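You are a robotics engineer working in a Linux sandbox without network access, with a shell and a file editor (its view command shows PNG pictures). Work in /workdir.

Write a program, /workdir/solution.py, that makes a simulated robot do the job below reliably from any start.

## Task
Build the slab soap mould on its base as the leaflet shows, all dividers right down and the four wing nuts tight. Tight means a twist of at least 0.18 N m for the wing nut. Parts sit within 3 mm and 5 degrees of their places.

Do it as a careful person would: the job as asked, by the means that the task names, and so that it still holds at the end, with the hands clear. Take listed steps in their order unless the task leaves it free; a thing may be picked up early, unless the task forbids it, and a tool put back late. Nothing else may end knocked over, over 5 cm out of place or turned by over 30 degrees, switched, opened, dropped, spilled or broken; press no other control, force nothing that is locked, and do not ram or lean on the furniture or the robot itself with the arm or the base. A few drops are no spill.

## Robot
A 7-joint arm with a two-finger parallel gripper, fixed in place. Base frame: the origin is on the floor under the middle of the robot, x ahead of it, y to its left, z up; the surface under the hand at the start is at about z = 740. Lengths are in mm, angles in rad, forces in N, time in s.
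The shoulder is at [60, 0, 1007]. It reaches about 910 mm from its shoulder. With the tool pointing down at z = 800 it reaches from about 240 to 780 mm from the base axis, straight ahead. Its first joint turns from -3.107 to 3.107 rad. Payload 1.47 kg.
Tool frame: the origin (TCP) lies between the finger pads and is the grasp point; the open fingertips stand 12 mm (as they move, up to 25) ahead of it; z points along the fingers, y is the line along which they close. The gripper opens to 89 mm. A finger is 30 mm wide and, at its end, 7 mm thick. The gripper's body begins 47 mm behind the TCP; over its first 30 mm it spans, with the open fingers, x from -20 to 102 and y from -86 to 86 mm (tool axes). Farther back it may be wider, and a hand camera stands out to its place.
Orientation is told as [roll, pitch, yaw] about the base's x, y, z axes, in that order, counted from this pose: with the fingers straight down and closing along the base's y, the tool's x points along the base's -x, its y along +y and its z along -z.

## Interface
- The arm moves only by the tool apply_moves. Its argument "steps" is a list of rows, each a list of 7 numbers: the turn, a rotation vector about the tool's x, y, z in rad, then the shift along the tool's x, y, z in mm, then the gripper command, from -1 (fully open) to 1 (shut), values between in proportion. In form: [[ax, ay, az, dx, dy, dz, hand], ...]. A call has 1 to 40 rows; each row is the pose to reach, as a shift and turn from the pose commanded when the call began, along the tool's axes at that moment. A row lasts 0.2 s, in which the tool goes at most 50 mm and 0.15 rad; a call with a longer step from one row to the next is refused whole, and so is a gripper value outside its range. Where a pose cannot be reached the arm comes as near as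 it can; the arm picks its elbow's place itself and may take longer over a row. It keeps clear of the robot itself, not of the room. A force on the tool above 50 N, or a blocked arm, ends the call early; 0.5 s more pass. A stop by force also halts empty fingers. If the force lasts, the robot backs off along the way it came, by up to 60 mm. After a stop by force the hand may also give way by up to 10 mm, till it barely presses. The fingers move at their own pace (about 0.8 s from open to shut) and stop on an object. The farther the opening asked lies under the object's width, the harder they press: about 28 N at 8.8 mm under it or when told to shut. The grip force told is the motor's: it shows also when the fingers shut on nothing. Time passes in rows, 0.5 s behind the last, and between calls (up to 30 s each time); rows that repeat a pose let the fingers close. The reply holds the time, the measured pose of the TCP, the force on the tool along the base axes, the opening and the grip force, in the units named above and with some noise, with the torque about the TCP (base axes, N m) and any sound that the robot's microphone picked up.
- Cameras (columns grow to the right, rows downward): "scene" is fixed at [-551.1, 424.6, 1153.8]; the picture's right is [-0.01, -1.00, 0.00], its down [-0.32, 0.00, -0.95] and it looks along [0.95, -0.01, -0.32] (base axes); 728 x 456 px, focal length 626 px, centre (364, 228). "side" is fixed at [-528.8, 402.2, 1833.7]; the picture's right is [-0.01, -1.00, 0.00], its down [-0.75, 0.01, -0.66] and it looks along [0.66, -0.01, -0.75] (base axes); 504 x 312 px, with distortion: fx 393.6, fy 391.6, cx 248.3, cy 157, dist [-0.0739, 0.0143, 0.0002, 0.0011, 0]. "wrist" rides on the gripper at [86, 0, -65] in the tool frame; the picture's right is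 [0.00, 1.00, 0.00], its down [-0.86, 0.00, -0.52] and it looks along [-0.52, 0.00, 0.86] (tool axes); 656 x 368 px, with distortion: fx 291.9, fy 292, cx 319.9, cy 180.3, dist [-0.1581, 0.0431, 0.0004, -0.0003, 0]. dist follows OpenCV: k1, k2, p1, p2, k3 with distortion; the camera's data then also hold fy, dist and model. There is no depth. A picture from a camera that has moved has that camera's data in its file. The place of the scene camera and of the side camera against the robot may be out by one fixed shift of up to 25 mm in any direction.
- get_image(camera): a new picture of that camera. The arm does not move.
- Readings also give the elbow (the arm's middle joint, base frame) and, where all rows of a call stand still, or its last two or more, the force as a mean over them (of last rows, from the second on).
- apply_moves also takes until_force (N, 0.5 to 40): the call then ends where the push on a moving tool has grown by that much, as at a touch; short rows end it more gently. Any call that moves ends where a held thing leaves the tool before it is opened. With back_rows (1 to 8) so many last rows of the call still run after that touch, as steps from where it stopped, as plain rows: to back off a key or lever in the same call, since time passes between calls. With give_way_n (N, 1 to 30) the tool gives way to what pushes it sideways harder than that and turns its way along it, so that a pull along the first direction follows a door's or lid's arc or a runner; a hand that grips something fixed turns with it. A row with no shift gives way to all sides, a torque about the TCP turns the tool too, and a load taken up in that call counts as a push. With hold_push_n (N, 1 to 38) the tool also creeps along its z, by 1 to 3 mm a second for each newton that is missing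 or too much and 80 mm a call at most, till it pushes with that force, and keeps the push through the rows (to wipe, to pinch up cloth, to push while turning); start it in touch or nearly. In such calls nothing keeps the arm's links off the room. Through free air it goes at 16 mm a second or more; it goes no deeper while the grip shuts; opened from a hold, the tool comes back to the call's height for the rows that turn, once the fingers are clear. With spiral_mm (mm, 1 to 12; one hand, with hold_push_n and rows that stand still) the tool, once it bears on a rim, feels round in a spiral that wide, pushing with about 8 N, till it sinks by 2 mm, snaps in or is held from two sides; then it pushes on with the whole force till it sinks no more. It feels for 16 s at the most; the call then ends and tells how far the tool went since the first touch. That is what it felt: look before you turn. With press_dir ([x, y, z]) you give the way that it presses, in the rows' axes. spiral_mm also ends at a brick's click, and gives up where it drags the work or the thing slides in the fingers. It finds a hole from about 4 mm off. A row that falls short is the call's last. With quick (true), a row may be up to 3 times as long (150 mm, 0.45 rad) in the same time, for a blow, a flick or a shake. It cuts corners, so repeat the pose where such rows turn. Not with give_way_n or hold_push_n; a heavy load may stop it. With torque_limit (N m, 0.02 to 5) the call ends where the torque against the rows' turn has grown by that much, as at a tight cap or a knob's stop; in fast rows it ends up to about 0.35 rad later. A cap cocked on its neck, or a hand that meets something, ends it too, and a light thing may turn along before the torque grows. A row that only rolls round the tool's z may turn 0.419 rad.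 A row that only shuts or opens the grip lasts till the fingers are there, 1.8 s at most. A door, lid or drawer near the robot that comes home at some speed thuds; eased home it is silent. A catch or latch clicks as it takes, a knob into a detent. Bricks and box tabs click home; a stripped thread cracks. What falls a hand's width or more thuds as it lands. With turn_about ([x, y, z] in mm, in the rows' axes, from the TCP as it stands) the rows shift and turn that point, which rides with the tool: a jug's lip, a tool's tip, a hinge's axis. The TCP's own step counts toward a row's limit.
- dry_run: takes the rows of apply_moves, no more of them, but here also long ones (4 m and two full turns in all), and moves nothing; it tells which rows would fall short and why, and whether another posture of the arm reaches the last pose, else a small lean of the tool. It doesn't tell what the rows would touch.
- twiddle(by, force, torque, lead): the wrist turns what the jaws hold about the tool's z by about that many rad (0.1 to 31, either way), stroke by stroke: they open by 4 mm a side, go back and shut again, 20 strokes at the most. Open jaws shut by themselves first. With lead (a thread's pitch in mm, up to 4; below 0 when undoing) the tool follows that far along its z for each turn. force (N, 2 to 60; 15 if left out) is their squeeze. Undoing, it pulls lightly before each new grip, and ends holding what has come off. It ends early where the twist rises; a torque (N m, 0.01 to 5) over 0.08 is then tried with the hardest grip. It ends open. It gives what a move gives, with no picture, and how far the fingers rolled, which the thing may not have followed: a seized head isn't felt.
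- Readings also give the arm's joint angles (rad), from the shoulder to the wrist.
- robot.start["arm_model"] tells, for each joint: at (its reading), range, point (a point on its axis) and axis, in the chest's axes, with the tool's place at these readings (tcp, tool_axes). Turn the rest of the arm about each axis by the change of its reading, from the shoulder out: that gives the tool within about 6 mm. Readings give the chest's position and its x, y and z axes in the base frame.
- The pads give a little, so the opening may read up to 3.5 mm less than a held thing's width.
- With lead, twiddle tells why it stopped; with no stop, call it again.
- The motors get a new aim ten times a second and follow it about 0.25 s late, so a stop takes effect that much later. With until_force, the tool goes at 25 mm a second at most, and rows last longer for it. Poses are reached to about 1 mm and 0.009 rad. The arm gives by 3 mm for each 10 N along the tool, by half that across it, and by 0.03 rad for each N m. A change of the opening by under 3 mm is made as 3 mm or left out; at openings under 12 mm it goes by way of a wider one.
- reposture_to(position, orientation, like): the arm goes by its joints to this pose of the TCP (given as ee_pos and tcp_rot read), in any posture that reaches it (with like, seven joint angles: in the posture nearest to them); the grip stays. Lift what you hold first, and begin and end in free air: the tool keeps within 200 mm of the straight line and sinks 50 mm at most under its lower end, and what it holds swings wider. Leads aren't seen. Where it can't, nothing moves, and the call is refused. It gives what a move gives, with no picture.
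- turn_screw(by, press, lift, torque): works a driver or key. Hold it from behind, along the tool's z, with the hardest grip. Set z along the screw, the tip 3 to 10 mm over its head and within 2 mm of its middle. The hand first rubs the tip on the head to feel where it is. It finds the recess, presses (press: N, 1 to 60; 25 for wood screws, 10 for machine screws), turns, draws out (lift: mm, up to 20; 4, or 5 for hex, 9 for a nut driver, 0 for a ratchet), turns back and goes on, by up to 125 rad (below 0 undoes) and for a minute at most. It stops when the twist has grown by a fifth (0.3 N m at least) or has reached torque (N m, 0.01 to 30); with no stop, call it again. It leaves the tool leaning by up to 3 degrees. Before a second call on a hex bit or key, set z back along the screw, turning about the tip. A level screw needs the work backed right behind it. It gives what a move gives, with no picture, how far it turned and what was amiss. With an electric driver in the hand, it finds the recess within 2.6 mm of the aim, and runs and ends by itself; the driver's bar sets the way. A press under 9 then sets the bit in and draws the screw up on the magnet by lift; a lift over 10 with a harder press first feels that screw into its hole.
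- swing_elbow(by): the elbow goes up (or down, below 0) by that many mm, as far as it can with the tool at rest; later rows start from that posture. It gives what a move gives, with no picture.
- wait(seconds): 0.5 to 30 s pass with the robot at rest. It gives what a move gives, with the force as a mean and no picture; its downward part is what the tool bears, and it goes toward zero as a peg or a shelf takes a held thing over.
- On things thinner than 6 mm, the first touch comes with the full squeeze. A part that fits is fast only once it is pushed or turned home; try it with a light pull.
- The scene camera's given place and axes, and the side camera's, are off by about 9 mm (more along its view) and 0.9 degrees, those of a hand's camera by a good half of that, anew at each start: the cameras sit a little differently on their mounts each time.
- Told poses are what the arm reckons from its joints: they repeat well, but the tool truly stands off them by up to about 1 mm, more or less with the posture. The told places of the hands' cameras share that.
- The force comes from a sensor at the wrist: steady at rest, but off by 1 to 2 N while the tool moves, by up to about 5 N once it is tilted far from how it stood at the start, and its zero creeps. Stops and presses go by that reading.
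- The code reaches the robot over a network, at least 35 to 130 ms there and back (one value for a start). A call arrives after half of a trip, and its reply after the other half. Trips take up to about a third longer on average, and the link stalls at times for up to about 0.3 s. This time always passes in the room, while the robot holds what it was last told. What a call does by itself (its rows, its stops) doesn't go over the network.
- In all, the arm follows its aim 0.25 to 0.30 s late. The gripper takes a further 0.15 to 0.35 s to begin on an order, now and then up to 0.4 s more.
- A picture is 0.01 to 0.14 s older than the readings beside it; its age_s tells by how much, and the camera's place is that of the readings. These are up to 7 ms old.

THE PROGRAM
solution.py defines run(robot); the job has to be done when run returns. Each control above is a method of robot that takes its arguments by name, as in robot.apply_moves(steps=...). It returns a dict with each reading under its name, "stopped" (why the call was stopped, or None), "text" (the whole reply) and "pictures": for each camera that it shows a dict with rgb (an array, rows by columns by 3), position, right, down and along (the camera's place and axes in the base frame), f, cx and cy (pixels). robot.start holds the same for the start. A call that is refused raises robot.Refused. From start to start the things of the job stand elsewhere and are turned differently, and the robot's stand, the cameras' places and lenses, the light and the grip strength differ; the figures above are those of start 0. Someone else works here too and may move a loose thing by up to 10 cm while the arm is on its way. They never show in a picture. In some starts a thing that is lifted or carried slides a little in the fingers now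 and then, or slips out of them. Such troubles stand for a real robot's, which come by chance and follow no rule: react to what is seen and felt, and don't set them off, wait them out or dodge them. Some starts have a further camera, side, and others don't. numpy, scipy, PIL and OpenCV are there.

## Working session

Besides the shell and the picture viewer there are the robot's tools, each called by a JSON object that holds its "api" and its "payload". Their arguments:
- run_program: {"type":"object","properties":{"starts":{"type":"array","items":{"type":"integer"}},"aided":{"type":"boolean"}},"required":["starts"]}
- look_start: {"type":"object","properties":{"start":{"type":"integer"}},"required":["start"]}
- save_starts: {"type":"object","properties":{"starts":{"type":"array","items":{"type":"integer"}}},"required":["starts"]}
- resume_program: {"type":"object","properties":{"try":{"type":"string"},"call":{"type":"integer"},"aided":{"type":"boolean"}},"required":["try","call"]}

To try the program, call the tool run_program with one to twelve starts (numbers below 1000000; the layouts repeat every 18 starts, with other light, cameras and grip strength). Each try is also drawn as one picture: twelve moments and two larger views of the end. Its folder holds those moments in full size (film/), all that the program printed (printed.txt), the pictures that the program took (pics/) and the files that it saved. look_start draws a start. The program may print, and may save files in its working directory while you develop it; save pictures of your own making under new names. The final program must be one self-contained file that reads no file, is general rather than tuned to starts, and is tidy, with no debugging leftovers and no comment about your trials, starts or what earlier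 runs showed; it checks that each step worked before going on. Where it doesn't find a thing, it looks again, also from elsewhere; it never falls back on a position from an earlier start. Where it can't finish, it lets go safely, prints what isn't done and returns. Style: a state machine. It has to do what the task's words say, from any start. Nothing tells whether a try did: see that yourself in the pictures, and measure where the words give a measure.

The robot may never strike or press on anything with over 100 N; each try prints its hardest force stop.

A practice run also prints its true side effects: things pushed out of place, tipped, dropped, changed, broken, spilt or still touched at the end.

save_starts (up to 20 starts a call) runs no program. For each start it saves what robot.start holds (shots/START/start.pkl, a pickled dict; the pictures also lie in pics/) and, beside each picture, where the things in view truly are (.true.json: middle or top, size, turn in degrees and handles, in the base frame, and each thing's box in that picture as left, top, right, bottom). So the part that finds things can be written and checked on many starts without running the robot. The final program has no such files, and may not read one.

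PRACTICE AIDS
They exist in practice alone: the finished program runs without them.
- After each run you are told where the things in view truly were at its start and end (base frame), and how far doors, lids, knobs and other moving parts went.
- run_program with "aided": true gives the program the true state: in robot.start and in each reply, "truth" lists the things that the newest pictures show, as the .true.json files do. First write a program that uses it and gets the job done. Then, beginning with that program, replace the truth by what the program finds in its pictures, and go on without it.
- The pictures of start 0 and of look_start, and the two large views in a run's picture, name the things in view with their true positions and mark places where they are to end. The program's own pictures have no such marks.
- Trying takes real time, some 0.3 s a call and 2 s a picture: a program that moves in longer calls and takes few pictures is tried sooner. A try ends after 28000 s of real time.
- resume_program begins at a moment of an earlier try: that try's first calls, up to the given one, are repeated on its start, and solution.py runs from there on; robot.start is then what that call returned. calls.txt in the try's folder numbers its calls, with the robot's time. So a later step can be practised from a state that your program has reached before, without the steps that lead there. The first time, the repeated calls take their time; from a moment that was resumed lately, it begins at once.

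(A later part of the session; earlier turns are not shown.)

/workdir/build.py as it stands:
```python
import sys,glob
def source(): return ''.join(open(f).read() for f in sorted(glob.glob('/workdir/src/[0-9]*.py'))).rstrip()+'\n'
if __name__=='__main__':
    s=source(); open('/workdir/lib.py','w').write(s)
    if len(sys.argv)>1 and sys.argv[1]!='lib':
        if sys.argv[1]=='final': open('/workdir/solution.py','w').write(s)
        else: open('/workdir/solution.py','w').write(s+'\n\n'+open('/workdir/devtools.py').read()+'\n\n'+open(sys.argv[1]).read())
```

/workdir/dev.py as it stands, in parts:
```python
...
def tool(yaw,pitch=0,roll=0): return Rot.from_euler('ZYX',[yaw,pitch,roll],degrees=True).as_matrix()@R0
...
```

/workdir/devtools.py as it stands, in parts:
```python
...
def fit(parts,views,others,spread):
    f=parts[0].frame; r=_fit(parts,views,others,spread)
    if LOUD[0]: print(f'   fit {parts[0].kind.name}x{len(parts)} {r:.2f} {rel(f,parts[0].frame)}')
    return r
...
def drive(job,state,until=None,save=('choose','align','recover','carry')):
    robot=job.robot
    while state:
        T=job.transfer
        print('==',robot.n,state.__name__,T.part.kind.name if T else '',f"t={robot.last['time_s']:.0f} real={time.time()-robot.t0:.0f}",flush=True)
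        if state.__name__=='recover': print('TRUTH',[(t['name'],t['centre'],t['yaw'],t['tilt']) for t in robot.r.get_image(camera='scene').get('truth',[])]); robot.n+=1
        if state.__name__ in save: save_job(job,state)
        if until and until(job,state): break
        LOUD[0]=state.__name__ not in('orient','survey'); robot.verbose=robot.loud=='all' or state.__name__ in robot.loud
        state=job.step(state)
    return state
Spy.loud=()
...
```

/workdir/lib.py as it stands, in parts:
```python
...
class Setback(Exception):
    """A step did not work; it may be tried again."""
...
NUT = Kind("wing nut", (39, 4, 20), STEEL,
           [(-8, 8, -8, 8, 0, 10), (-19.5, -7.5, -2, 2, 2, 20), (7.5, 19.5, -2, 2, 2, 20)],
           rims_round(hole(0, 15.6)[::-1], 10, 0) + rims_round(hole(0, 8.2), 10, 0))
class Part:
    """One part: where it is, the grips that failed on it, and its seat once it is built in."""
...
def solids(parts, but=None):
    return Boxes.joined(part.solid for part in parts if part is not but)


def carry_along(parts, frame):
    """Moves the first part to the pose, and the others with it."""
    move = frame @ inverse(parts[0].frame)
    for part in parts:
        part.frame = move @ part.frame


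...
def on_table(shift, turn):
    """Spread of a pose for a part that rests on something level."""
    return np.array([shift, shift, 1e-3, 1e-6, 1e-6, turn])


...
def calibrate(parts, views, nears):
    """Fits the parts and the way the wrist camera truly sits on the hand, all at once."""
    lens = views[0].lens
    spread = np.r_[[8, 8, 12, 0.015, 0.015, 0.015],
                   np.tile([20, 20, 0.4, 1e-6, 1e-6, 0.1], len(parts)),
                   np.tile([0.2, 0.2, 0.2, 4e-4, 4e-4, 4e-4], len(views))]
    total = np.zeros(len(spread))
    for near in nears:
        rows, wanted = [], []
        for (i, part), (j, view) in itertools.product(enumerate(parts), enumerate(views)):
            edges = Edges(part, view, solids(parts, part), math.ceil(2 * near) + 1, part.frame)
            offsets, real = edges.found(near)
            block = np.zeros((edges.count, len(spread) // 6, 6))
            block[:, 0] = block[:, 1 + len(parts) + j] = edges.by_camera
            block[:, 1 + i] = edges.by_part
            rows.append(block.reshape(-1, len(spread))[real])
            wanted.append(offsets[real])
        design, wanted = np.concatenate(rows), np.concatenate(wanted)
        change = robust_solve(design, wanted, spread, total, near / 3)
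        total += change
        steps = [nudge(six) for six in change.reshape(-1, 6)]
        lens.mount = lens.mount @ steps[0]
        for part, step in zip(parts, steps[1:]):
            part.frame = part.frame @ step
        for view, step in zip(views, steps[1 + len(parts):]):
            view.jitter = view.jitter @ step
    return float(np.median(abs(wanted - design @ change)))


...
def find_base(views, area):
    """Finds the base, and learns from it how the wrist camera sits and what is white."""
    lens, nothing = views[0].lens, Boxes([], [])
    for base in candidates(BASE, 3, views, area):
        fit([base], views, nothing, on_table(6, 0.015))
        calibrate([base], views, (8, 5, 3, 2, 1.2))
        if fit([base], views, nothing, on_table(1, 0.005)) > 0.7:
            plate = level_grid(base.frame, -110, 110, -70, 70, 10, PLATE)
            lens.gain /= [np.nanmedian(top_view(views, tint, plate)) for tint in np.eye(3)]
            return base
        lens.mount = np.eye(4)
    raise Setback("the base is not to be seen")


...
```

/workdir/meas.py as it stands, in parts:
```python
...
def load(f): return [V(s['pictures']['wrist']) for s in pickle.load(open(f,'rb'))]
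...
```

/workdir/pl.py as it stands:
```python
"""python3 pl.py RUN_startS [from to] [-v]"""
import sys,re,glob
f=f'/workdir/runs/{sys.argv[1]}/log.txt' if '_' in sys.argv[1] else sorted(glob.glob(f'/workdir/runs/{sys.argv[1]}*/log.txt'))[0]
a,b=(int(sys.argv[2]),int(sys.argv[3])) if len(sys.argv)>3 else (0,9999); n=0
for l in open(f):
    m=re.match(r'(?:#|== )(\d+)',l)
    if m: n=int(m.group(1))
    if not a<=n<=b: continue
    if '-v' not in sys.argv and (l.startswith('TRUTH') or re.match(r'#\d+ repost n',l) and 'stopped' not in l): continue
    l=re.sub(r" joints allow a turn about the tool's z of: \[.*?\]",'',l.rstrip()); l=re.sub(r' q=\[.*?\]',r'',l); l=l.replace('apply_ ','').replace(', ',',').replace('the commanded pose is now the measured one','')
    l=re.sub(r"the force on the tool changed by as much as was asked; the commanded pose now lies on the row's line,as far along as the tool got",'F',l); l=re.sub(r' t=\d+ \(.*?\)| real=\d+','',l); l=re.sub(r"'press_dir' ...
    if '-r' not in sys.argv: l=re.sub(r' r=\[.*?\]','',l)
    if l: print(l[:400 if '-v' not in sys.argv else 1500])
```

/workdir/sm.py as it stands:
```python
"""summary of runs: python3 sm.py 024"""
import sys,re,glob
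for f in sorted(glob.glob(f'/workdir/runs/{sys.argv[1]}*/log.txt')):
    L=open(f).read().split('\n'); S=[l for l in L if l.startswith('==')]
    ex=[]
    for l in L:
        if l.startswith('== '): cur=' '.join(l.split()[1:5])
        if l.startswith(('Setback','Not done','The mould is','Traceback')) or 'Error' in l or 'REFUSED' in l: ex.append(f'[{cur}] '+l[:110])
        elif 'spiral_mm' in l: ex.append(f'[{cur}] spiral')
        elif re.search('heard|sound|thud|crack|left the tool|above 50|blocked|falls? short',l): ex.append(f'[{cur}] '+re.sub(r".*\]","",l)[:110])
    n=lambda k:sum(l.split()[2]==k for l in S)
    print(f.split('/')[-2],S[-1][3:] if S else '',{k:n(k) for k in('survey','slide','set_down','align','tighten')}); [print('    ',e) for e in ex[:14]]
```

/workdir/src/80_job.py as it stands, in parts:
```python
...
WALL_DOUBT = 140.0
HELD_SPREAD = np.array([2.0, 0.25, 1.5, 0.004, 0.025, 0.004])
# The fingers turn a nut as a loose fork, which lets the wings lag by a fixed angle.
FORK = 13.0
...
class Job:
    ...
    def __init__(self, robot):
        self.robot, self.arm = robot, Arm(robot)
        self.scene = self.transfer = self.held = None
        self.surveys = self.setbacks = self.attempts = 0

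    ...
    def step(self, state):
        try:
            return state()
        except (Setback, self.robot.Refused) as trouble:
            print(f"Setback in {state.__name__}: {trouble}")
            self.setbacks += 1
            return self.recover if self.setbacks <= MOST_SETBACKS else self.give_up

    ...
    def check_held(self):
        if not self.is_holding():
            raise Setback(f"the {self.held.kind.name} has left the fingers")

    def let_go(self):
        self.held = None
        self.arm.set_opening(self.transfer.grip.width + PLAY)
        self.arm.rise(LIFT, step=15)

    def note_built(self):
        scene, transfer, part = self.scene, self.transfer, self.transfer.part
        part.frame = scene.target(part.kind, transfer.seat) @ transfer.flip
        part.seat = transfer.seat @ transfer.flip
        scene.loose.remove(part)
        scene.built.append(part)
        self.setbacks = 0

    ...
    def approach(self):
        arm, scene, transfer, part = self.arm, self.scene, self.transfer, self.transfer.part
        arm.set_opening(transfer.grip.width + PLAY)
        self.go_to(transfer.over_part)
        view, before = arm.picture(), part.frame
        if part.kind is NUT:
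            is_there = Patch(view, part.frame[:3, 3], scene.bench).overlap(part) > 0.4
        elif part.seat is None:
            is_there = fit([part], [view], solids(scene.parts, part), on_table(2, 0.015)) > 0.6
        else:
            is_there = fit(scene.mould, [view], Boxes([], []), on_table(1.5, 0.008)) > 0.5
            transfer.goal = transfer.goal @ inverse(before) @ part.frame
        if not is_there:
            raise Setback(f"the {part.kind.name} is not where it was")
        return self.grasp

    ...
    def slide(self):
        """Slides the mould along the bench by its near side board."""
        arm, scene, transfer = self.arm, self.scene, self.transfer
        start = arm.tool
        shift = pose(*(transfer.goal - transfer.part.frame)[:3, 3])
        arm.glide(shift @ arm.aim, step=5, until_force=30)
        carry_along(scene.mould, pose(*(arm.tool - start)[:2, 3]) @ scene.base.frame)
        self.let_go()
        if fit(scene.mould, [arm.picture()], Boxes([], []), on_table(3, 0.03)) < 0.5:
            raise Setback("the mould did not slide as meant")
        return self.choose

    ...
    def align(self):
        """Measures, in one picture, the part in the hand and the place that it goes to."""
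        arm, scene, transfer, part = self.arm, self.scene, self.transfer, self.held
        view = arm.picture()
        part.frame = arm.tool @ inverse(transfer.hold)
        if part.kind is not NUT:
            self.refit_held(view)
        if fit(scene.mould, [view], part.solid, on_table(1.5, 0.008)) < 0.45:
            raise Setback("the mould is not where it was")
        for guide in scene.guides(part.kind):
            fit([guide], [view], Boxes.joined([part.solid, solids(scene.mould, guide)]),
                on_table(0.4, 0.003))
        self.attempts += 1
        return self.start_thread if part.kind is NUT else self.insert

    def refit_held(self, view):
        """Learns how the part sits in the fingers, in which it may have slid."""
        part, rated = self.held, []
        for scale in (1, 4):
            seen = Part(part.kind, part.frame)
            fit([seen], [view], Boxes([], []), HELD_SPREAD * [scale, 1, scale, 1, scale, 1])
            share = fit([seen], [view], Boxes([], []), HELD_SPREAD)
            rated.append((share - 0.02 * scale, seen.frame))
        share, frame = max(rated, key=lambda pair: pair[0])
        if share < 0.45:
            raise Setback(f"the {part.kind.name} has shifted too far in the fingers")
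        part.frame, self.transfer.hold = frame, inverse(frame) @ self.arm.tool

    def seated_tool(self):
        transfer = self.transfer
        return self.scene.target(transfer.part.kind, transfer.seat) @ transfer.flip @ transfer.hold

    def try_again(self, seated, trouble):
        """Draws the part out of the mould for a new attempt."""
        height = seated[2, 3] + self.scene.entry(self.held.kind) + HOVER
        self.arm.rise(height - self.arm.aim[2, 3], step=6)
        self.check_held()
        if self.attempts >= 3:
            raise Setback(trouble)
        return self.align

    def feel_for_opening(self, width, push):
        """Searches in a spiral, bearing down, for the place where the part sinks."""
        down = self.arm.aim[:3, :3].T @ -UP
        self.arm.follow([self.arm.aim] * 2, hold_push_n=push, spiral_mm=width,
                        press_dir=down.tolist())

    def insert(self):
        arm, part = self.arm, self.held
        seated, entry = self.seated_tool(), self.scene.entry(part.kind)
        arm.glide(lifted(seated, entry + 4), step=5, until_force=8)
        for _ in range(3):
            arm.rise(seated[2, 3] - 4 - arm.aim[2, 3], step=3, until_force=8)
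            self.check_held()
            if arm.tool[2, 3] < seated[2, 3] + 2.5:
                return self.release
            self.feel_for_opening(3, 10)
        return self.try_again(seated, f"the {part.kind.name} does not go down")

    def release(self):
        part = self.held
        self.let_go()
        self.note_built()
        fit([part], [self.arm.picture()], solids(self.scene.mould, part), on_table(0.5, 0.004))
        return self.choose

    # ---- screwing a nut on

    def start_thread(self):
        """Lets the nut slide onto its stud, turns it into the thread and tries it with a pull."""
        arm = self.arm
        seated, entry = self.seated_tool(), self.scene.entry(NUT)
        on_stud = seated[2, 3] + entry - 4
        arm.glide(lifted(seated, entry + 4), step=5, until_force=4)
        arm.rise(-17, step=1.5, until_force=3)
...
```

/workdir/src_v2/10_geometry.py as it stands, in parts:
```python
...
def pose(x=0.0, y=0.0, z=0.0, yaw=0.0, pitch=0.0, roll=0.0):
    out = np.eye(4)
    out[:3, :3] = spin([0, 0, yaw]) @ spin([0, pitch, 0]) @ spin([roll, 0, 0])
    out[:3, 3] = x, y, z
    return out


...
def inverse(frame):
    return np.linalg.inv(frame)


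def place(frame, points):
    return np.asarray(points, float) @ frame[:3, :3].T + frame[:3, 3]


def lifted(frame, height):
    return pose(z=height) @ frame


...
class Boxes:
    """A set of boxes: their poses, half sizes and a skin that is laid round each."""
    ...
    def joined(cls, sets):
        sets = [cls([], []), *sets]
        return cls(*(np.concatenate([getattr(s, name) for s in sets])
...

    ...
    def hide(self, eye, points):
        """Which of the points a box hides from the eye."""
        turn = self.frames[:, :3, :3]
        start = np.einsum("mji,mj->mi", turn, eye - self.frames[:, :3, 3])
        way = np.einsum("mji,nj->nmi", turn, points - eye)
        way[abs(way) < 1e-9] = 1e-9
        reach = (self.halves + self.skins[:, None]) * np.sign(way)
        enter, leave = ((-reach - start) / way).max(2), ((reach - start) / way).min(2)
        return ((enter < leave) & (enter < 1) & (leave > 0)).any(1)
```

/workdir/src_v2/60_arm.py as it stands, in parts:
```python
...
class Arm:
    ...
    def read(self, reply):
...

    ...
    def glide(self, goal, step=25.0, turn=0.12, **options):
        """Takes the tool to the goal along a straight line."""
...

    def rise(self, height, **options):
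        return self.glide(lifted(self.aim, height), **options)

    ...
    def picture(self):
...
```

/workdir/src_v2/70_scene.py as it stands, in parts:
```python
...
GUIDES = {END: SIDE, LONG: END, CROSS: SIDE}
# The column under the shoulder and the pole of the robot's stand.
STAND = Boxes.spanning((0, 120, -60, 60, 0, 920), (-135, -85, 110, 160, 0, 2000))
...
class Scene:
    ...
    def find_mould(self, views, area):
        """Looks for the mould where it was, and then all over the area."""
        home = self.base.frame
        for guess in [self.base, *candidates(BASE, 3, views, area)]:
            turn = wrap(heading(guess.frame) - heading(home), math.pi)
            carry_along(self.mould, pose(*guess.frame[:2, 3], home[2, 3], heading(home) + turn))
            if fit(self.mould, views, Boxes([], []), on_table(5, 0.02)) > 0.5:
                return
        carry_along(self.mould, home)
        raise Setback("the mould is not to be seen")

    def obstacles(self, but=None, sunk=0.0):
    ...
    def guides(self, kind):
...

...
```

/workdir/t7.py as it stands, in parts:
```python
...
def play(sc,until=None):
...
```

```bash
cd /workdir && python3 build.py lib && sed -i "s/C=\[int(a\[-14:-10\])/C=[int(a[-15:-11])/" q19.py && python3 q19.py 026_start9 026_start13; nproc; free -g
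```

```text
side  surv [ 0.08 appr 1.00[ 0.00 A0.96[-0.08  0.02  0.30  -0 -1] A0.98[-0.00  0.03  0.41  -2 -1] B0.96[-0.21  0.34  0.40   0  1] B0.96[-0.20  0.35  0.46  -0  1]
side  surv [-0.64 appr 0.96[ 0.00 A0.96[-0.53  0.18  0.43   0 -1] A0.98[-0.67  0.21  0.55  -1 -1] B0.98[-1.35  0.17  0.65   0 -1] B0.98[-1.34  0.18  0.74  -0 -1]
end b surv [ 0.32 appr 0.93[-0.00 A0.64[ 0.18  0.12 -0.17  -0 -1] A0.76[ 0.56 -0.00 -0.78  -7  0] B0.63[-0.22  0.05  0.04   0  3] B0.65[-1.22  0.05 -0.40  20  1]
end b surv [ 1.06 appr 0.88[ 0.00 A0.55[ 0.10  0.24 -0.05  -0 -1] A0.77[ 1.43 -0.22 -2.55  -2  0] B0.57[-0.01  0.00  0.00  -0 -1] B0.60[ 0.49 -0.08 -0.40  -5  0]
long  surv [ 1.58 appr 0.95[ 1.47 A0.85[-0.08  0.26 -0.06  -0  0] A0.95[ 1.07  0.14 -1.54  13 -1] B0.72[ 0.33 -0.30  0.01  -0 -1] B0.75[ 0.96 -0.26  0.72 -14 -0]
long  surv [ 1.44 appr 0.95[ 0.77 A0.90[ 0.47  0.12 -0.07  -0  0] A0.95[ 0.84  0.24  1.06 -10  1] B0.70[-0.16  0.16 -0.11  -0 -2] B0.76[ 2.47 -0.07 -2.04  -8 -2]
cross surv [ 1.84 appr 0.96[ 2.47 A0.91[ 0.00  0.19 -0.19  -0 -1] A0.88[ 0.00  0.05 -1.67 -14  0] B0.57[ 0.00  0.14 -0.00   0 -0] B0.57[-0.05  0.13 -0.09   1 -0]
cross surv [ 0.84 appr 0.92[ 0.90 A1.00[ 0.97  0.12 -0.15  -0  1] A1.00[ 0.99  0.04 -1.10  -2  1] B0.63[ 0.82  0.48 -0.08  -0  1] B0.67[-2.77  0.39 -0.89  -6  1]
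cross surv [ 1.69 appr 0.94[ 1.86 A0.91[-0.00  0.34 -0.11  -0  1] A0.91[-0.02  0.25 -1.13  -1  2] B0.52[ 0.00  0.29 -0.01   0 -0] B0.48[-0.10  0.27 -0.28   5 -1]
side  surv [-0.03 appr 1.00[ 0.00 A0.98[ 0.11  0.12 -0.06  -0 -0] A1.00[ 0.12  0.12 -0.03  -1 -0] B1.00[ 0.21 -0.06  0.35   0  5] B1.00[ 0.16 -0.04  0.50  -1  6]
side  surv [ 0.12 appr 1.00[-0.00 A0.98[ 0.25  0.01  0.14   0 -0] A0.98[ 0.26  0.01  0.17   0 -0] B1.00[ 0.53  0.03  0.36   1 -1] B0.98[ 0.50  0.03  0.38   2 -1]
end b surv [ 1.00 appr 0.82[ 0.00 A0.67[ 0.42 -0.13 -0.15   0  2] A0.92[ 1.57 -0.30 -1.94 -19  4] B0.69[ 0.19 -0.11  0.25   0  1] B0.74[-0.24 -0.08  0.54  11 -0]
end b surv [ 0.11 appr 0.95[ 0.00 A0.93[ 0.20 -0.17 -0.43  -1 -1] A0.93[ 0.68 -0.17 -0.24 -10 -1] B0.86[-0.12  0.27  0.05   0 -0] B0.88[-0.57  0.27 -0.43   9 -0]
long  surv [-0.01 appr 1.00[-0.10 A0.98[-0.18  0.19 -0.19   0  1] A1.00[-1.02  0.25 -1.47  16  2] B0.52[-0.93  0.32  0.00   0 -2] B0.50[-1.43  0.33  0.12  10 -2]
long  surv [-0.15 appr 1.00[-0.04 A0.95[-0.17  0.19 -0.12   0  1] A0.95[-1.08  0.27 -1.69  17  3] B0.52[-0.66  0.29  0.01   0 -3] B0.52[-1.10  0.29  0.36  10 -3]
cross surv [ 0.12 appr 1.00[ 0.10 A1.00[ 0.16  0.16 -0.19  -0 -0] A1.00[ 0.33  0.10 -2.00 -16  1] B0.57[ 0.32  0.71 -0.08  -0 -0] B0.57[ 0.39  0.63 -1.20  -1 -0]
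cross surv [ 0.11 appr 0.95[ 0.35 A1.00[ 0.15  0.24 -0.16  -0  1] A1.00[ 0.23  0.18 -1.26  -5  2] B0.52[ 0.00  0.45 -0.03  -0 -1] B0.52[ 0.05  0.39 -0.75  -3 -1]
cross surv [-0.33 appr 1.00[-0.12 A1.00[-0.23 -0.08 -0.18  -0  0] A1.00[-0.09 -0.14 -1.99 -18  2] B0.63[-0.35  0.23 -0.07  -0  1] B0.61[-0.31  0.18 -0.81  -2  1]
cross surv [ 0.27 appr 1.00[ 0.22 A1.00[ 0.17  0.21 -0.19  -0  2] A1.00[ 0.28  0.12 -1.69 -10  2] B0.72[-0.52 -0.13 -0.05  -0  3] B0.65[-0.44 -0.19 -1.01  -8  4]
clamp surv [-0.44 appr 0.99[ 0.00 A0.96[-0.56 -0.12 -0.41  -0 -2] A0.97[-0.58 -0.14 -0.50   1 -2] B0.95[-0.27  0.47 -0.21  -1 -4] B0.96[-0.18  0.52 -0.03  -7 -3]
clamp surv [ 0.39 appr 0.96[-0.00 A0.98[ 0.41 -0.12 -0.40   0 -1] A0.98[ 0.39 -0.14 -0.52   2 -2] B0.91[-0.00 -0.13 -0.19  -0 -1] B0.91[ 0.04 -0.16 -0.12  -2 -1]
2
               total        used        free      shared  buff/cache   available
Mem:               3           0           2           0           0           3
Swap:              0           0           0
```

```bash
cd /workdir && python3 pl.py 026_start13 -r | grep -A9 "== .* insert" | cut -c1-230 | head -60; grep -m1 -A3 TRUTH runs/025_start9/log.txt | cut -c1-900; python3 - <<'E'
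import json,glob
f=sorted(glob.glob('/workdir/shots/0/*.true.json')+glob.glob('/workdir/shots/0/pics/*.true.json'))
print(f); print(json.dumps(json.load(open(f[0]))[:3] if isinstance(json.load(open(f[0])),list) else json.load(open(f[0])))[:1500])
E
```

```text
== 67 insert side board t=120
#68 n=4 {'until_force': 8} p=[331.5,498.1,893.7] r=[0.002,0.171,-0.841] F=[0.2,0.8,-1.8] M=[-0.14,0.05,0.04] w=22.1 24.0
#69 n=30 {'until_force': 8} p=[331.7,498.0,808.9] r=[0.002,0.171,-0.841] F=[-0.3,-0.6,1.8] M=[-0.29,-0.09,-0.19] w=22.1 24.0 stopped in row 30: F
== 69 release side board t=128
#70 n=2  p=[331.7,498.0,808.9] r=[0.002,0.171,-0.841] F=[0.1,0.8,-0.2] M=[-0.12,0.04,0.03] w=33.6 0.0
#71 n=5  p=[332.2,497.8,874.1] r=[0.002,0.171,-0.841] F=[0.1,0.7,-0.1] M=[-0.1,0.03,0.03] w=33.6 0.1
   fit side boardx1 0.98 [0.46 0.12 0.00 | 0 -0 1]
== 73 choose side board t=132
== 73 approach side board t=132
#74 n=2  p=[332.2,497.9,873.8] r=[0.002,0.171,-0.841] F=[0.0,0.7,0.0] M=[-0.11,0.02,0.03] w=33.6 0.0
--
== 100 insert side board t=175
#101 n=4 {'until_force': 8} p=[457.5,574.3,894.1] r=[0.0,0.0,2.298] F=[0.4,0.4,-1.8] M=[-0.11,0.03,0.01] w=22.1 23.9
#102 n=30 {'until_force': 8} p=[457.6,574.1,809.2] r=[0.0,0.0,2.298] F=[0.5,-1.5,4.4] M=[-0.22,0.12,-0.01] w=22.1 24.6
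== 102 release side board t=183
#103 n=2  p=[457.6,574.1,809.2] r=[0.0,0.0,2.298] F=[0.5,0.5,-0.1] M=[-0.08,0.08,0.0] w=32.3 0.0
#104 n=5  p=[457.1,574.4,869.1] r=[0.0,0.0,2.298] F=[0.4,0.4,-0.4] M=[-0.08,0.07,-0.01] w=32.3 0.0
   fit side boardx1 0.95 [0.22 -0.56 0.00 | 0 -0 1]
== 106 choose side board t=188
== 106 approach end board t=188
#107 n=2  p=[457.1,574.4,870.2] r=[0.0,0.0,2.298] F=[0.5,0.5,-0.2] M=[-0.07,0.08,-0.01] w=22.5 0.1
--
== 122 insert end board t=208
#123 n=4 {'until_force': 8} p=[252.3,584.7,873.8] r=[0.002,0.341,-2.417] F=[0.6,0.1,-0.5] M=[-0.05,0.09,0.01] w=12.0 23.8
#124 n=20 {'until_force': 8} p=[252.4,585.1,820.1] r=[0.0,0.349,-2.419] F=[0.3,-0.6,5.8] M=[-0.08,-0.04,-0.03] w=12.0 23.9
== 124 release end board t=215
#125 n=2  p=[252.3,585.0,820.1] r=[0.0,0.349,-2.417] F=[0.6,0.6,0.4] M=[-0.12,0.08,-0.01] w=23.1 0.1
#126 n=5  p=[251.9,584.3,881.5] r=[-0.005,0.337,-2.421] F=[0.5,0.3,-0.1] M=[-0.05,0.06,-0.01] w=23.1 0.1
   fit end boardx1 0.95 [-0.31 -0.03 -0.00 | 0 -0 -2]
== 128 choose end board t=220
== 128 approach end board t=220
#129 n=2  p=[251.9,584.4,881.2] r=[-0.005,0.337,-2.419] F=[0.6,0.3,0.0] M=[-0.06,0.09,0.01] w=23.1 0.1
--
== 144 insert end board t=243
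#145 n=4 {'until_force': 8} p=[445.6,452.5,866.1] r=[0.005,-0.01,0.728] F=[0.6,0.7,-0.7] M=[-0.09,0.09,0.0] w=12.0 24.1
#146 n=20 {'until_force': 8} p=[446.4,453.3,811.2] r=[0.004,-0.003,0.728] F=[0.5,-0.6,4.6] M=[-0.35,0.28,-0.02] w=12.0 23.6
== 146 release end board t=249
#147 n=2  p=[446.3,453.3,811.1] r=[0.004,-0.003,0.728] F=[0.5,0.4,0.0] M=[-0.06,0.09,0.0] w=23.1 0.0
#148 n=5  p=[445.7,452.3,873.4] r=[0.0,-0.01,0.726] F=[0.6,0.5,-0.2] M=[-0.09,0.1,-0.01] w=23.1 0.1
   fit end boardx1 0.86 [0.59 0.79 -0.00 | -0 0 -2]
== 150 choose end board t=254
== 150 approach long divider t=254
#151 n=2  p=[445.9,452.5,873.3] r=[0.0,-0.009,0.726] F=[0.7,0.5,-0.1] M=[-0.08,0.11,-0.01] w=15.1 0.1
--
== 165 insert long divider t=275
#166 n=4 {'until_force': 8} p=[346.6,523.6,881.4] r=[-0.002,0.181,2.297] F=[0.8,0.3,-0.4] M=[-0.03,0.13,-0.02] w=4.0 22.0
#167 n=20 {'until_force': 8} p=[347.6,523.6,826.1] r=[-0.004,0.171,2.297] F=[0.8,-0.5,4.0] M=[0.17,0.28,0.02] w=4.0 21.9
== 167 release long divider t=282
#168 n=2  p=[347.5,523.5,826.0] r=[-0.004,0.171,2.297] F=[0.7,0.2,0.1] M=[-0.03,0.1,-0.01] w=14.7 0.1
#169 n=5  p=[346.5,522.9,888.7] r=[-0.003,0.181,2.3] F=[0.6,-0.2,-0.3] M=[0.02,0.07,-0.01] w=14.7 0.1
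   fit long dividerx1 0.91 [0.14 0.38 -0.00 | 0 -0 1]
== 171 choose long divider t=286
== 171 approach long divider t=286
#172 n=2  p=[346.7,522.8,888.6] r=[-0.003,0.183,2.3] F=[0.7,-0.1,-0.1] M=[0.02,0.09,-0.01] w=14.7 0.0
--
== 187 insert long divider t=307
#188 n=4 {'until_force': 8} p=[387.1,559.0,880.3] r=[-0.003,0.174,2.299] F=[0.7,0.1,0.0] M=[-0.01,0.11,-0.02] w=4.0 21.8
#189 n=20 {'until_force': 8} p=[387.6,559.8,825.7] r=[-0.003,0.173,2.299] F=[0.4,-0.2,4.6] M=[-0.13,0.03,0.03] w=4.0 21.8
== 189 release long divider t=313
#190 n=2  p=[387.5,559.8,825.7] r=[-0.002,0.173,2.299] F=[0.6,0.1,0.5] M=[-0.01,0.1,-0.02] w=14.7 0.0
TRUTH [('mould base', [395.0, 403.0, 791.0], -41.0, 0), ('side board', [336.0, 334.0, 787.0], -41.0, 0), ('end board', [482.0, 329.0, 787.0], 49.0, 0), ('clamp bar', [221.0, 313.0, 747.0], -135.0, 0), ('side board', [453.0, 472.0, 787.0], 139.0, 0), ('end board', [308.0, 478.0, 869.0], -130.0, 18), ('clamp bar', [360.0, 104.0, 747.0], 45.0, 0), ('long divider', [659.0, 175.0, 779.0], 23.0, 0), ('long divider', [671.0, 145.0, 779.0], 23.0, 0), ('cross divider', [608.0, 292.0, 779.0], 23.0, 0), ('cross divider', [620.0, 263.0, 779.0], 23.0, 0), ('cross divider', [633.0, 234.0, 779.0], 23.0, 0), ('cross divider', [646.0, 204.0, 779.0], 23.0, 0), ('wing nut', [469.0, 1.0, 750.0], 18.0, 0), ('wing nut', [511.0, -47.0, 750.0], 6.0, 0), ('wing nut', [424.0, 147.0, 748.0], -94.0, 90)]
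== 123 carry end board t=248 real=166
#124 repost n=0  t=251 (0.7) p=[275.2, 422.2, 941.3] r=[-0.019, 0.024, -2.256] F=[0.6, 0.2, -0.4] M=[-0.05, 0.09, 0.02] w=12.2 28.2 q=[0.98 0.02 0.12 2.1  0.01 0.99 0.2 ] 
#125 repost n=0  t=253 (0.7) p=[105.0, 627.9, 913.8] r=[0.004, 0.002, -2.353] F=[0.7, -0.3, -0.7] M=[0.03, 0.11, 0.0] w=12.2 27.9 q=[ 1.5   0.59  0.    1.37 -0.    1.18  0.71] 
['/workdir/shots/0/pics/000_scene.true.json', '/workdir/shots/0/pics/000_side.true.json', '/workdir/shots/0/pics/000_wrist.true.json']
{"time_s": 0.0, "things": [{"name": "mould base", "centre": [361.0, 449.0, 791.0], "size": [316.0, 212.0, 103.0], "yaw": -33.0, "tilt": 0, "foot_top_z": [740.0, 843.0], "box": [248, 186, 461, 331]}, {"name": "side board", "centre": [170.0, 551.0, 765.0], "size": [308.0, 22.0, 50.0], "yaw": -136.0, "tilt": 0, "foot_top_z": [740.0, 790.0], "box": [207, 264, 366, 385]}, {"name": "end board", "centre": [138.0, 655.0, 765.0], "size": [166.0, 12.0, 50.0], "yaw": -137.0, "tilt": 0, "foot_top_z": [740.0, 790.0], "box": [155, 289, 231, 374]}, {"name": "clamp bar", "centre": [183.0, 356.0, 747.0], "size": [40.0, 210.0, 15.0], "yaw": -139.0, "tilt": 0, "foot_top_z": [740.0, 755.0], "box": [362, 292, 488, 362]}, {"name": "side board", "centre": [129.0, 591.0, 765.0], "size": [308.0, 22.0, 50.0], "yaw": -137.0, "tilt": 0, "foot_top_z": [740.0, 790.0], "box": [172, 275, 328, 407]}, {"name": "end board", "centre": [110.0, 711.0, 765.0], "size": [166.0, 12.0, 50.0], "yaw": -123.0, "tilt": 0, "foot_top_z": [740.0, 790.0], "box": [90, 303, 192, 380]}, {"name": "clamp bar", "centre": [366.0, 175.0, 747.0], "size": [40.0, 210.0, 15.0], "yaw": 46.0, "tilt": 0, "foot_top_z": [740.0, 755.0], "box": [481, 246, 571, 298]}, {"name": "long divider", "centre": [609.0, 194.0, 779.0], "size":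 [222.0, 4.0, 66.0], "yaw": 42.0, "tilt": 0, "foot_top_z": [746.0, 812.0], "box": [446, 188, 540, 236]}, {"name": "long divider", "centre": [631.0, 170.0, 779.0], "size": [222.0, 4.0, 66.0], "yaw": 42.0, "tilt": 0, "f
```

```bash
cd /workdir && cp -r src src_v3 && python3 - <<'E'
import re
def sub(f,a,b):
    s=open(f).read(); assert s.count(a)==1,(f,a,s.count(a)); open(f,'w').write(s.replace(a,b))
sub('src/60_arm.py','''    def rise(self, height, **options):
''','''    def creep(self, goal, **options):
        """Glides to the goal, making up for how the tool now stands off its aim."""
        return self.glide(goal @ inverse(self.tool) @ self.aim, **options)

    def rise(self, height, **options):
''')
sub('src/70_scene.py','''            if fit(self.mould, views, Boxes([], []), on_table(5, 0.02)) > 0.5:
                return
        carry_along(self.mould, home)
        raise Setback("the mould is not to be seen")
''','''            if self.refit_mould(views, NOTHING, on_table(5, 0.02)):
                return
        carry_along(self.mould, home)
        raise Setback("the mould is not to be seen")

    def refit_mould(self, views, others, spread):
        """Fits the mould as a whole, then each part within its play. Tells if it is there."""
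        for part in self.built:
            part.frame = self.base.frame @ part.seat
        fit(self.mould, views, others, spread)
        for part in self.mould:
            fit([part], views, Boxes.joined([others, solids(self.mould, part)]), PLAY_SPREAD)
        return fit(self.mould, views, others, PLAY_SPREAD / 10) > 0.5
''')
sub('src/70_scene.py','''# The column under''','''PLAY_SPREAD = on_table(0.6, 0.003)
# The column under''')
sub('src/10_geometry.py','''        return ((enter < leave) & (enter < 1) & (leave > 0)).any(1)
''','''        return ((enter < leave) & (enter < 1) & (leave > 0)).any(1)


NOTHING = Boxes([], [])
''')
J='src/80_job.py'
sub(J,'''HELD_SPREAD = np.array([2.0, 0.25, 1.5, 0.004, 0.025, 0.004])
''','''# How a part may sit in the fingers: as it was taken, and after it has slid in them.
AS_TAKEN = np.array([1.5, 0.3, 0.3, 0.003, 0.002, 0.003])
AS_SLID = np.array([5.0, 0.3, 5.0, 0.003, 0.08, 0.003])
# Shifts along and across a part by which it is tried in the mouth of its seat.
TRIALS = [(0, 0), (0, 0.9), (0, -0.9), (1.3, 0), (-1.3, 0), (1.3, 0.9), (-1.3, -0.9), (1.3, -0.9),
          (-1.3, 0.9), (2.6, 0), (-2.6, 0), (0, 1.8), (0, -1.8)]
''')
sub(J,'''self.scene = self.transfer = self.held = None
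''','''self.scene = self.transfer = self.held = self.views = None
''')
sub(J,'''is_there = fit(scene.mould, [view], Boxes([], []), on_table(1.5, 0.008)) > 0.5''','''is_there = scene.refit_mould([view], NOTHING, on_table(1.5, 0.008))''')
sub(J,'''if fit(scene.mould, [arm.picture()], Boxes([], []), on_table(3, 0.03)) < 0.5:''','''if not scene.refit_mould([arm.picture()], NOTHING, on_table(3, 0.03)):''')
sub(J,'''        if fit(scene.mould, [view], part.solid, on_table(1.5, 0.008)) < 0.45:
            raise Setback("the mould is not where it was")
        for guide in scene.guides(part.kind):
            fit([guide], [view], Boxes.joined([part.solid, solids(scene.mould, guide)]),
                on_table(0.4, 0.003))
''','''        if not scene.refit_mould([view], part.solid, on_table(1.5, 0.008)):
            raise Setback("the mould is not where it was")
''')
s=open(J).read()
a=s.index('        part, rated = self.held, []'); b=s.index('    def seated_tool')
s=s[:a]+'''        part = self.held
        slid = Part(part.kind, part.frame)
        share = fit([part], [view], NOTHING, AS_TAKEN)
        fit([slid], [view], NOTHING, AS_SLID)
        slid_share = fit([slid], [view], NOTHING, AS_SLID / [3, 1, 3, 1, 3, 1])
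        if slid_share > share + 0.2:
            part.frame, share = slid.frame, slid_share
        if share < 0.4:
            raise Setback(f"the {part.kind.name} has shifted too far in the fingers")
        self.transfer.hold = inverse(part.frame) @ self.arm.tool

'''+s[b:]
a=s.index('    def seated_tool'); b=s.index('    def try_again')
s=s[:a]+'''    def seated_tool(self, along=0.0, across=0.0):
        transfer = self.transfer
        target = self.scene.target(transfer.part.kind, transfer.seat)
        return target @ pose(along, across) @ transfer.flip @ transfer.hold

'''+s[b:]
a=s.index('    def insert(self)'); b=s.index('    # ---- screwing')
s=s[:a]+'''    def enter(self):
        """Tries the part lightly in the mouth of its seat, here and there, until it goes in."""
        arm, entry = self.arm, self.scene.entry(self.held.kind)
        for trial in TRIALS:
            seated = self.seated_tool(*trial)
            arm.glide(lifted(seated, entry + 12), step=5)
            if (arm.glide(lifted(seated, entry + 5), step=3, until_force=3)
                    and arm.creep(lifted(seated, entry + 2), step=3, until_force=3)
                    and arm.rise(-10, step=1.5, until_force=2.5)):
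                return self.insert
            self.check_held()
        return self.try_again(seated, f"the {self.held.kind.name} does not enter its seat")

    def insert(self):
        arm, seated = self.arm, self.seated_tool()
        for force in (8, 14, 14):
            arm.rise(seated[2, 3] - force / 2 - arm.aim[2, 3], step=3, until_force=force)
            self.check_held()
            if arm.tool[2, 3] < seated[2, 3] + 2.5:
                return self.release
            if force > 8:
                self.feel_for_opening(2, 12)
        return self.try_again(seated, f"the {self.held.kind.name} does not go down")

    def release(self):
        self.let_go()
        self.note_built()
        self.scene.refit_mould([self.arm.picture()], NOTHING, on_table(1.5, 0.008))
        return self.choose

'''+s[b:]
s=s.replace("return self.start_thread if part.kind is NUT else self.insert","return self.start_thread if part.kind is NUT else self.enter")
open(J,'w').write(s)
import glob
for f in glob.glob('src/*.py'):
    if '10_geo' in f: continue
    s=open(f).read(); s=s.replace('Boxes([], [])','NOTHING').replace("lens, nothing = views[0].lens, NOTHING","lens = views[0].lens").replace("views, nothing,","views, NOTHING,"); open(f,'w').write(s)
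s=open('devtools.py').read()
s=s.replace('''    if LOUD[0]: print(f'   fit {parts''','''    if LOUD[0] and (LOUD[0]==2 or not (spread is PLAY_SPREAD)): print(f'   fit {parts''')
s=s.replace('''        state=job.step(state)
''','''        name=state.__name__; held=job.held
        if name=='align': f0=job.arm.tool@inverse(T.hold)
        state=job.step(state)
        if name=='align' and held:
            c=place(f0,[0,0,held.kind.size[2]/2]); ts=[t for t in getattr(robot,'truth',[]) if t['name']==held.kind.name]
            if ts:
                t=min(ts,key=lambda t:np.linalg.norm(t['centre']-c)); tilt=np.degrees(np.arccos(min(f0[2,2],1)))
                d=(t['centre']-c)@f0[:3,:3]
                print('   HELD',held.kind.name,'true-model',d.round(1),'tilt',t['tilt'],round(tilt,1),'SLID' if np.linalg.norm(d)>2.6 or abs(t['tilt']-tilt)>1.4 else '')
''')
open('devtools.py','w').write(s)
s=open('sm.py').read()
s=s.replace("        elif 'spiral_mm' in l:","        elif 'SLID' in l: ex.append(f'[{cur}] '+l.strip())\n        elif 'spiral_mm' in l:")
s=s.replace("    n=lambda k:","""    tr=[]
    for l in L:
        if l.startswith('== '): on=l.split()[2]=='enter'; tr+=[0] if on else []
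        elif l.startswith('#') and on and 'until_force' not in l: tr[-1]+=1
    n=lambda k:""").replace("'align','tighten')});","'align','tighten')},'trials',tr);")
open('sm.py','w').write(s)
E
python3 build.py x_a.py && python3 -c "import solution"
```

```text
(no output)
```

{"api": "run_program", "payload": {"starts": [9,4,0,2], "aided": true}}

```text
start 9: the program ran to its end; ended at 1958 s after 1157 calls; force stops 0; side effects: none; picture: runs/029_start9/film.png
truly, at the start (base frame, mm): mould base middle [395.0, 406.0, 791.0], turned -42.0 degrees; side board middle [242.0, 528.0, 765.0], turned -137.0 degrees; end board middle [155.0, 604.0, 765.0], turned -140.0 degrees; clamp bar middle [221.0, 313.0, 747.0], turned -135.0 degrees; side board middle [225.0, 598.0, 765.0], turned -133.0 degrees; end board middle [125.0, 685.0, 765.0], turned -135.0 degrees; clamp bar middle [360.0, 104.0, 747.0], turned 45.0 degrees; long divider middle [659.0, 175.0, 779.0], turned 23.0 degrees; long divider middle [671.0, 145.0, 779.0], turned 23.0 degrees; cross divider middle [608.0, 292.0, 779.0], turned 23.0 degrees; cross divider middle [620.0, 263.0, 779.0], turned 23.0 degrees; cross divider middle [633.0, 234.0, 779.0], turned 23.0 degrees; cross divider middle [646.0, 204.0, 779.0], turned 23.0 degrees; wing nut middle [469.0, 1.0, 750.0], turned 18.0 degrees; wing nut middle [511.0, -47.0, 750.0], turned 6.0 degrees; wing nut middle [424.0, 147.0, 748.0], turned -94.0 degrees
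truly, at the end (base frame, mm): mould base middle [395.0, 406.0, 791.0], turned -42.0 degrees; side board middle [335.0, 339.0, 787.0], turned -42.0 degrees; end board middle [481.0, 330.0, 787.0], turned 48.0 degrees; clamp bar middle [295.0, 495.0, 819.0], turned -42.0 degrees; side board middle [455.0, 473.0, 787.0], turned 138.0 degrees; end board middle [310.0, 482.0, 787.0], turned -131.0 degrees; clamp bar middle [495.0, 318.0, 819.0], turned 138.0 degrees; long divider middle [413.0, 427.0, 795.0], turned -41.0 degrees; long divider middle [377.0, 386.0, 795.0], turned -41.0 degrees; cross divider middle [346.0, 450.0, 795.0], turned 48.0 degrees; cross divider middle [412.0, 393.0, 795.0], turned 49.0 degrees; cross divider middle [379.0, 421.0, 795.0], turned 48.0 degrees; cross divider middle [445.0, 363.0, 795.0], turned 48.0 degrees; wing nut middle [235.0, 427.0, 837.0], turned -51.0 degrees; wing nut middle [355.0, 562.0, 837.0], turned -58.0 degrees; wing nut middle [555.0, 384.0, 837.0], turned -81.0 degrees

start 4: the program ran to its end; ended at 1657 s after 912 calls; force stops 0; side effects: none; picture: runs/029_start4/film.png
truly, at the start (base frame, mm): mould base middle [413.0, 459.0, 791.0], turned -45.0 degrees; side board middle [281.0, 594.0, 765.0], turned -135.0 degrees; end board middle [142.0, 628.0, 765.0], turned -136.0 degrees; clamp bar middle [284.0, 366.0, 747.0], turned 42.0 degrees; side board middle [231.0, 629.0, 765.0], turned -131.0 degrees; end board middle [175.0, 731.0, 765.0], turned -127.0 degrees; clamp bar middle [449.0, 202.0, 747.0], turned 45.0 degrees; long divider middle [723.0, 296.0, 779.0], turned 53.0 degrees; long divider middle [749.0, 276.0, 779.0], turned 53.0 degrees; cross divider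 middle [621.0, 373.0, 779.0], turned 53.0 degrees; cross divider middle [647.0, 354.0, 779.0], turned 53.0 degrees; cross divider middle [672.0, 334.0, 779.0], turned 53.0 degrees; cross divider middle [698.0, 315.0, 779.0], turned 53.0 degrees; wing nut middle [603.0, 171.0, 750.0], turned 60.0 degrees; wing nut middle [598.0, 38.0, 750.0], turned 48.0 degrees; wing nut middle [613.0, 100.0, 750.0], turned 47.0 degrees
truly, at the end (base frame, mm): mould base middle [396.0, 441.0, 791.0], turned -48.0 degrees; side board middle [329.0, 381.0, 787.0], turned -48.0 degrees; end board middle [318.0, 525.0, 787.0], turned -138.0 degrees; clamp bar middle [306.0, 541.0, 819.0], turned 132.0 degrees; side board middle [463.0, 502.0, 787.0], turned 132.0 degrees; end board middle [472.0, 356.0, 787.0], turned 42.0 degrees; clamp bar middle [485.0, 341.0, 819.0], turned 132.0 degrees; long divider middle [416.0, 459.0, 795.0], turned 132.0 degrees; long divider middle [376.0, 423.0, 795.0], turned 132.0 degrees; cross divider middle [352.0, 490.0, 795.0], turned -138.0 degrees; cross divider middle [411.0, 425.0, 795.0], turned -138.0 degrees; cross divider middle [381.0, 458.0, 795.0], turned -138.0 degrees; cross divider middle [440.0, 393.0, 795.0], turned -138.0 degrees; wing nut middle [419.0, 281.0, 837.0], turned -84.0 degrees; wing nut middle [552.0, 402.0, 837.0], turned -116.0 degrees; wing nut middle [553.0, 400.0, 848.0], turned -92.0 degrees

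start 0: the program ran to its end; ended at 1490 s after 831 calls; force stops 0; side effects: slab nut is still touched; picture: runs/029_start0/film.png
truly, at the start (base frame, mm): mould base middle [361.0, 449.0, 791.0], turned -33.0 degrees; side board middle [170.0, 551.0, 765.0], turned -136.0 degrees; end board middle [138.0, 655.0, 765.0], turned -137.0 degrees; clamp bar middle [183.0, 356.0, 747.0], turned -139.0 degrees; side board middle [129.0, 591.0, 765.0], turned -137.0 degrees; end board middle [110.0, 711.0, 765.0], turned -123.0 degrees; clamp bar middle [366.0, 175.0, 747.0], turned 46.0 degrees; long divider middle [609.0, 194.0, 779.0], turned 42.0 degrees; long divider middle [631.0, 170.0, 779.0], turned 42.0 degrees; cross divider middle [523.0, 289.0, 779.0], turned 42.0 degrees; cross divider middle [545.0, 265.0, 779.0], turned 42.0 degrees; cross divider middle [566.0, 241.0, 779.0], turned 42.0 degrees; cross divider middle [588.0, 217.0, 779.0], turned 42.0 degrees; wing nut middle [378.0, 73.0, 748.0], turned 5.0 degrees; wing nut middle [472.0, 20.0, 748.0], turned -73.0 degrees; wing nut middle [500.0, 82.0, 750.0], turned 37.0 degrees
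truly, at the end (base frame, mm): mould base middle [360.0, 448.0, 791.0], turned -34.0 degrees; side board middle [310.0, 373.0, 787.0], turned -34.0 degrees; end board middle [265.0, 512.0, 787.0], turned -124.0 degrees; clamp bar middle [248.0, 523.0, 819.0], turned -33.0 degrees; side board middle [409.0, 524.0, 787.0], turned 146.0 degrees; end board middle [455.0, 385.0, 787.0], turned 56.0 degrees; clamp bar middle [471.0, 375.0, 819.0], turned 147.0 degrees; long divider middle [375.0, 471.0, 795.0], turned -34.0 degrees; long divider middle [345.0, 426.0, 795.0], turned -34.0 degrees; cross divider middle [415.0, 413.0, 795.0], turned 56.0 degrees; cross divider middle [342.0, 461.0, 795.0], turned 56.0 degrees; cross divider middle [304.0, 486.0, 795.0], turned 56.0 degrees; cross divider middle [378.0, 437.0, 795.0], turned 57.0 degrees; wing nut middle [298.0, 598.0, 837.0], turned -54.0 degrees; wing nut middle [421.0, 299.0, 837.0], turned -82.0 degrees; wing nut middle [198.0, 448.0, 837.0], turned -47.0 degrees

start 2: the program ran to its end; ended at 1573 s after 860 calls; force stops 0; side effects: slab nut is still touched; picture: runs/029_start2/film.png
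truly, at the start (base frame, mm): mould base middle [389.0, 355.0, 791.0], turned -44.0 degrees; side board middle [324.0, 566.0, 765.0], turned -137.0 degrees; end board middle [161.0, 576.0, 765.0], turned -137.0 degrees; clamp bar middle [193.0, 303.0, 747.0], turned 55.0 degrees; side board middle [222.0, 541.0, 765.0], turned -133.0 degrees; end board middle [103.0, 594.0, 765.0], turned -135.0 degrees; clamp bar middle [385.0, 134.0, 747.0], turned 41.0 degrees; long divider middle [650.0, 129.0, 779.0], turned 38.0 degrees; long divider middle [669.0, 104.0, 779.0], turned 38.0 degrees; cross divider middle [571.0, 230.0, 779.0], turned 38.0 degrees; cross divider middle [590.0, 205.0, 779.0], turned 38.0 degrees; cross divider middle [610.0, 180.0, 779.0], turned 38.0 degrees; cross divider middle [630.0, 155.0, 779.0], turned 38.0 degrees; wing nut middle [462.0, 7.0, 750.0], turned 41.0 degrees; wing nut middle [511.0, -39.0, 748.0], turned -129.0 degrees; wing nut middle [515.0, 68.0, 750.0], turned 40.0 degrees
truly, at the end (base frame, mm): mould base middle [388.0, 355.0, 791.0], turned -44.0 degrees; side board middle [326.0, 290.0, 787.0], turned -44.0 degrees; end board middle [471.0, 276.0, 787.0], turned 46.0 degrees; clamp bar middle [292.0, 447.0, 819.0], turned 136.0 degrees; side board middle [451.0, 420.0, 787.0], turned 136.0 degrees; end board middle [306.0, 434.0, 787.0], turned -134.0 degrees; clamp bar middle [485.0, 262.0, 819.0], turned 136.0 degrees; long divider middle [370.0, 335.0, 795.0], turned -43.0 degrees; long divider middle [407.0, 374.0, 795.0], turned -43.0 degrees; cross divider middle [341.0, 401.0, 795.0], turned 46.0 degrees; cross divider middle [373.0, 370.0, 795.0], turned -134.0 degrees; cross divider middle [436.0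, 309.0, 795.0], turned 46.0 degrees; cross divider middle [404.0, 339.0, 795.0], turned -134.0 degrees; wing nut middle [229.0, 382.0, 837.0], turned -53.0 degrees; wing nut middle [547.0, 327.0, 837.0], turned -85.0 degrees; wing nut middle [423.0, 197.0, 837.0], turned -93.0 degrees
```

```bash
cd /workdir && python3 sm.py 029
```

```text
029_start0 830 recover wing nut t=1490 real=885 {'survey': 2, 'slide': 0, 'set_down': 6, 'align': 15, 'tighten': 3} trials [1, 1, 1, 1, 1, 1, 1, 1, 1, 1, 2, 3]
     [466 start_thread wing nut] spiral
     [574 start_thread wing nut] spiral
     [667 grasp wing nut] Setback in grasp: the fingers missed the wing nut
     [749 sight wing nut] Setback in sight: the wing nut is not where it was
     [827 grasp wing nut] Setback in grasp: the fingers missed the wing nut
029_start2 859 recover wing nut t=1573 real=950 {'survey': 4, 'slide': 0, 'set_down': 4, 'align': 15, 'tighten': 3} trials [1, 2, 1, 1, 1, 1, 1, 1, 1, 1, 1, 1]
     [411 grasp wing nut] Setback in grasp: the fingers missed the wing nut
     [559 grasp wing nut] Setback in grasp: the fingers missed the wing nut
     [733 grasp wing nut] Setback in grasp: the fingers missed the wing nut
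     [806 grasp wing nut] Setback in grasp: the fingers missed the wing nut
     [856 grasp wing nut] Setback in grasp: the fingers missed the wing nut
029_start4 911 recover  t=1643 real=1070 {'survey': 4, 'slide': 2, 'set_down': 3, 'align': 16, 'tighten': 4} trials [1, 5, 1, 1, 1, 1, 5, 1, 1, 1, 5, 1]
     [141 grasp end board]  stopped in row 5: the held thing left the tool; the commanded pose is now the measured one
     [141 grasp end board] Setback in grasp: the end board has left the fingers
     [238 align long divider] HELD long divider true-model [ 2.7  0.  -0.4] tilt 0 0.1 SLID
     [430 sight wing nut] Setback in sight: the wing nut is not where it was
     [481 start_thread wing nut] spiral
     [584 align wing nut] HELD wing nut true-model [ 234.8 -136.9  -37.1] tilt 0 0.3 SLID
     [586 start_thread wing nut] spiral
     [697 align wing nut] HELD wing nut true-model [ 1.  -0.7 -2.7] tilt 0 0.3 SLID
     [699 start_thread wing nut] spiral
     [753 tighten wing nut] Setback in tighten: the wing nut jams before it is down
     [837 start_thread wing nut] spiral
     [847 run_down wing nut]  stopped in row 2: the held thing left the tool; the commanded pose is now the measured one
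     [871 tighten wing nut] Setback in tighten: the wing nut jams before it is down
     [911 choose wing nut] Setback in choose: there is no way to bring a wing nut to its place
029_start9 1155 finish wing nut t=1955 real=1217 {'survey': 2, 'slide': 0, 'set_down': 4, 'align': 22, 'tighten': 4} trials [5, 1, 1, 14, 14, 11, 14, 14, 14, 1, 5, 3, 1, 1, 1, 1, 1, 1]
     [188 align end board] HELD end board true-model [ 2.8 -0.7 -4.2] tilt 2 0.7 SLID
     [240 align end board] HELD end board true-model [ 3.3 -1.2 -5.1] tilt 3 0.3 SLID
     [279 insert end board] spiral
     [279 insert end board] spiral
     [279 insert end board] Setback in insert: the end board does not go down
     [391 align end board] HELD end board true-model [ 2.8 -1.6 -3.8] tilt 2 0.1 SLID
     [446 align end board] HELD end board true-model [ 3.2 -1.2 -4. ] tilt 2 0.1 SLID
     [448 enter end board] Setback in enter: the end board does not enter its seat
     [795 align wing nut] HELD wing nut true-model [  69.7  -76.3 -127. ] tilt 90 0.2 SLID
     [797 start_thread wing nut] spiral
     [1155 finish wing nut] The mould is built.
```

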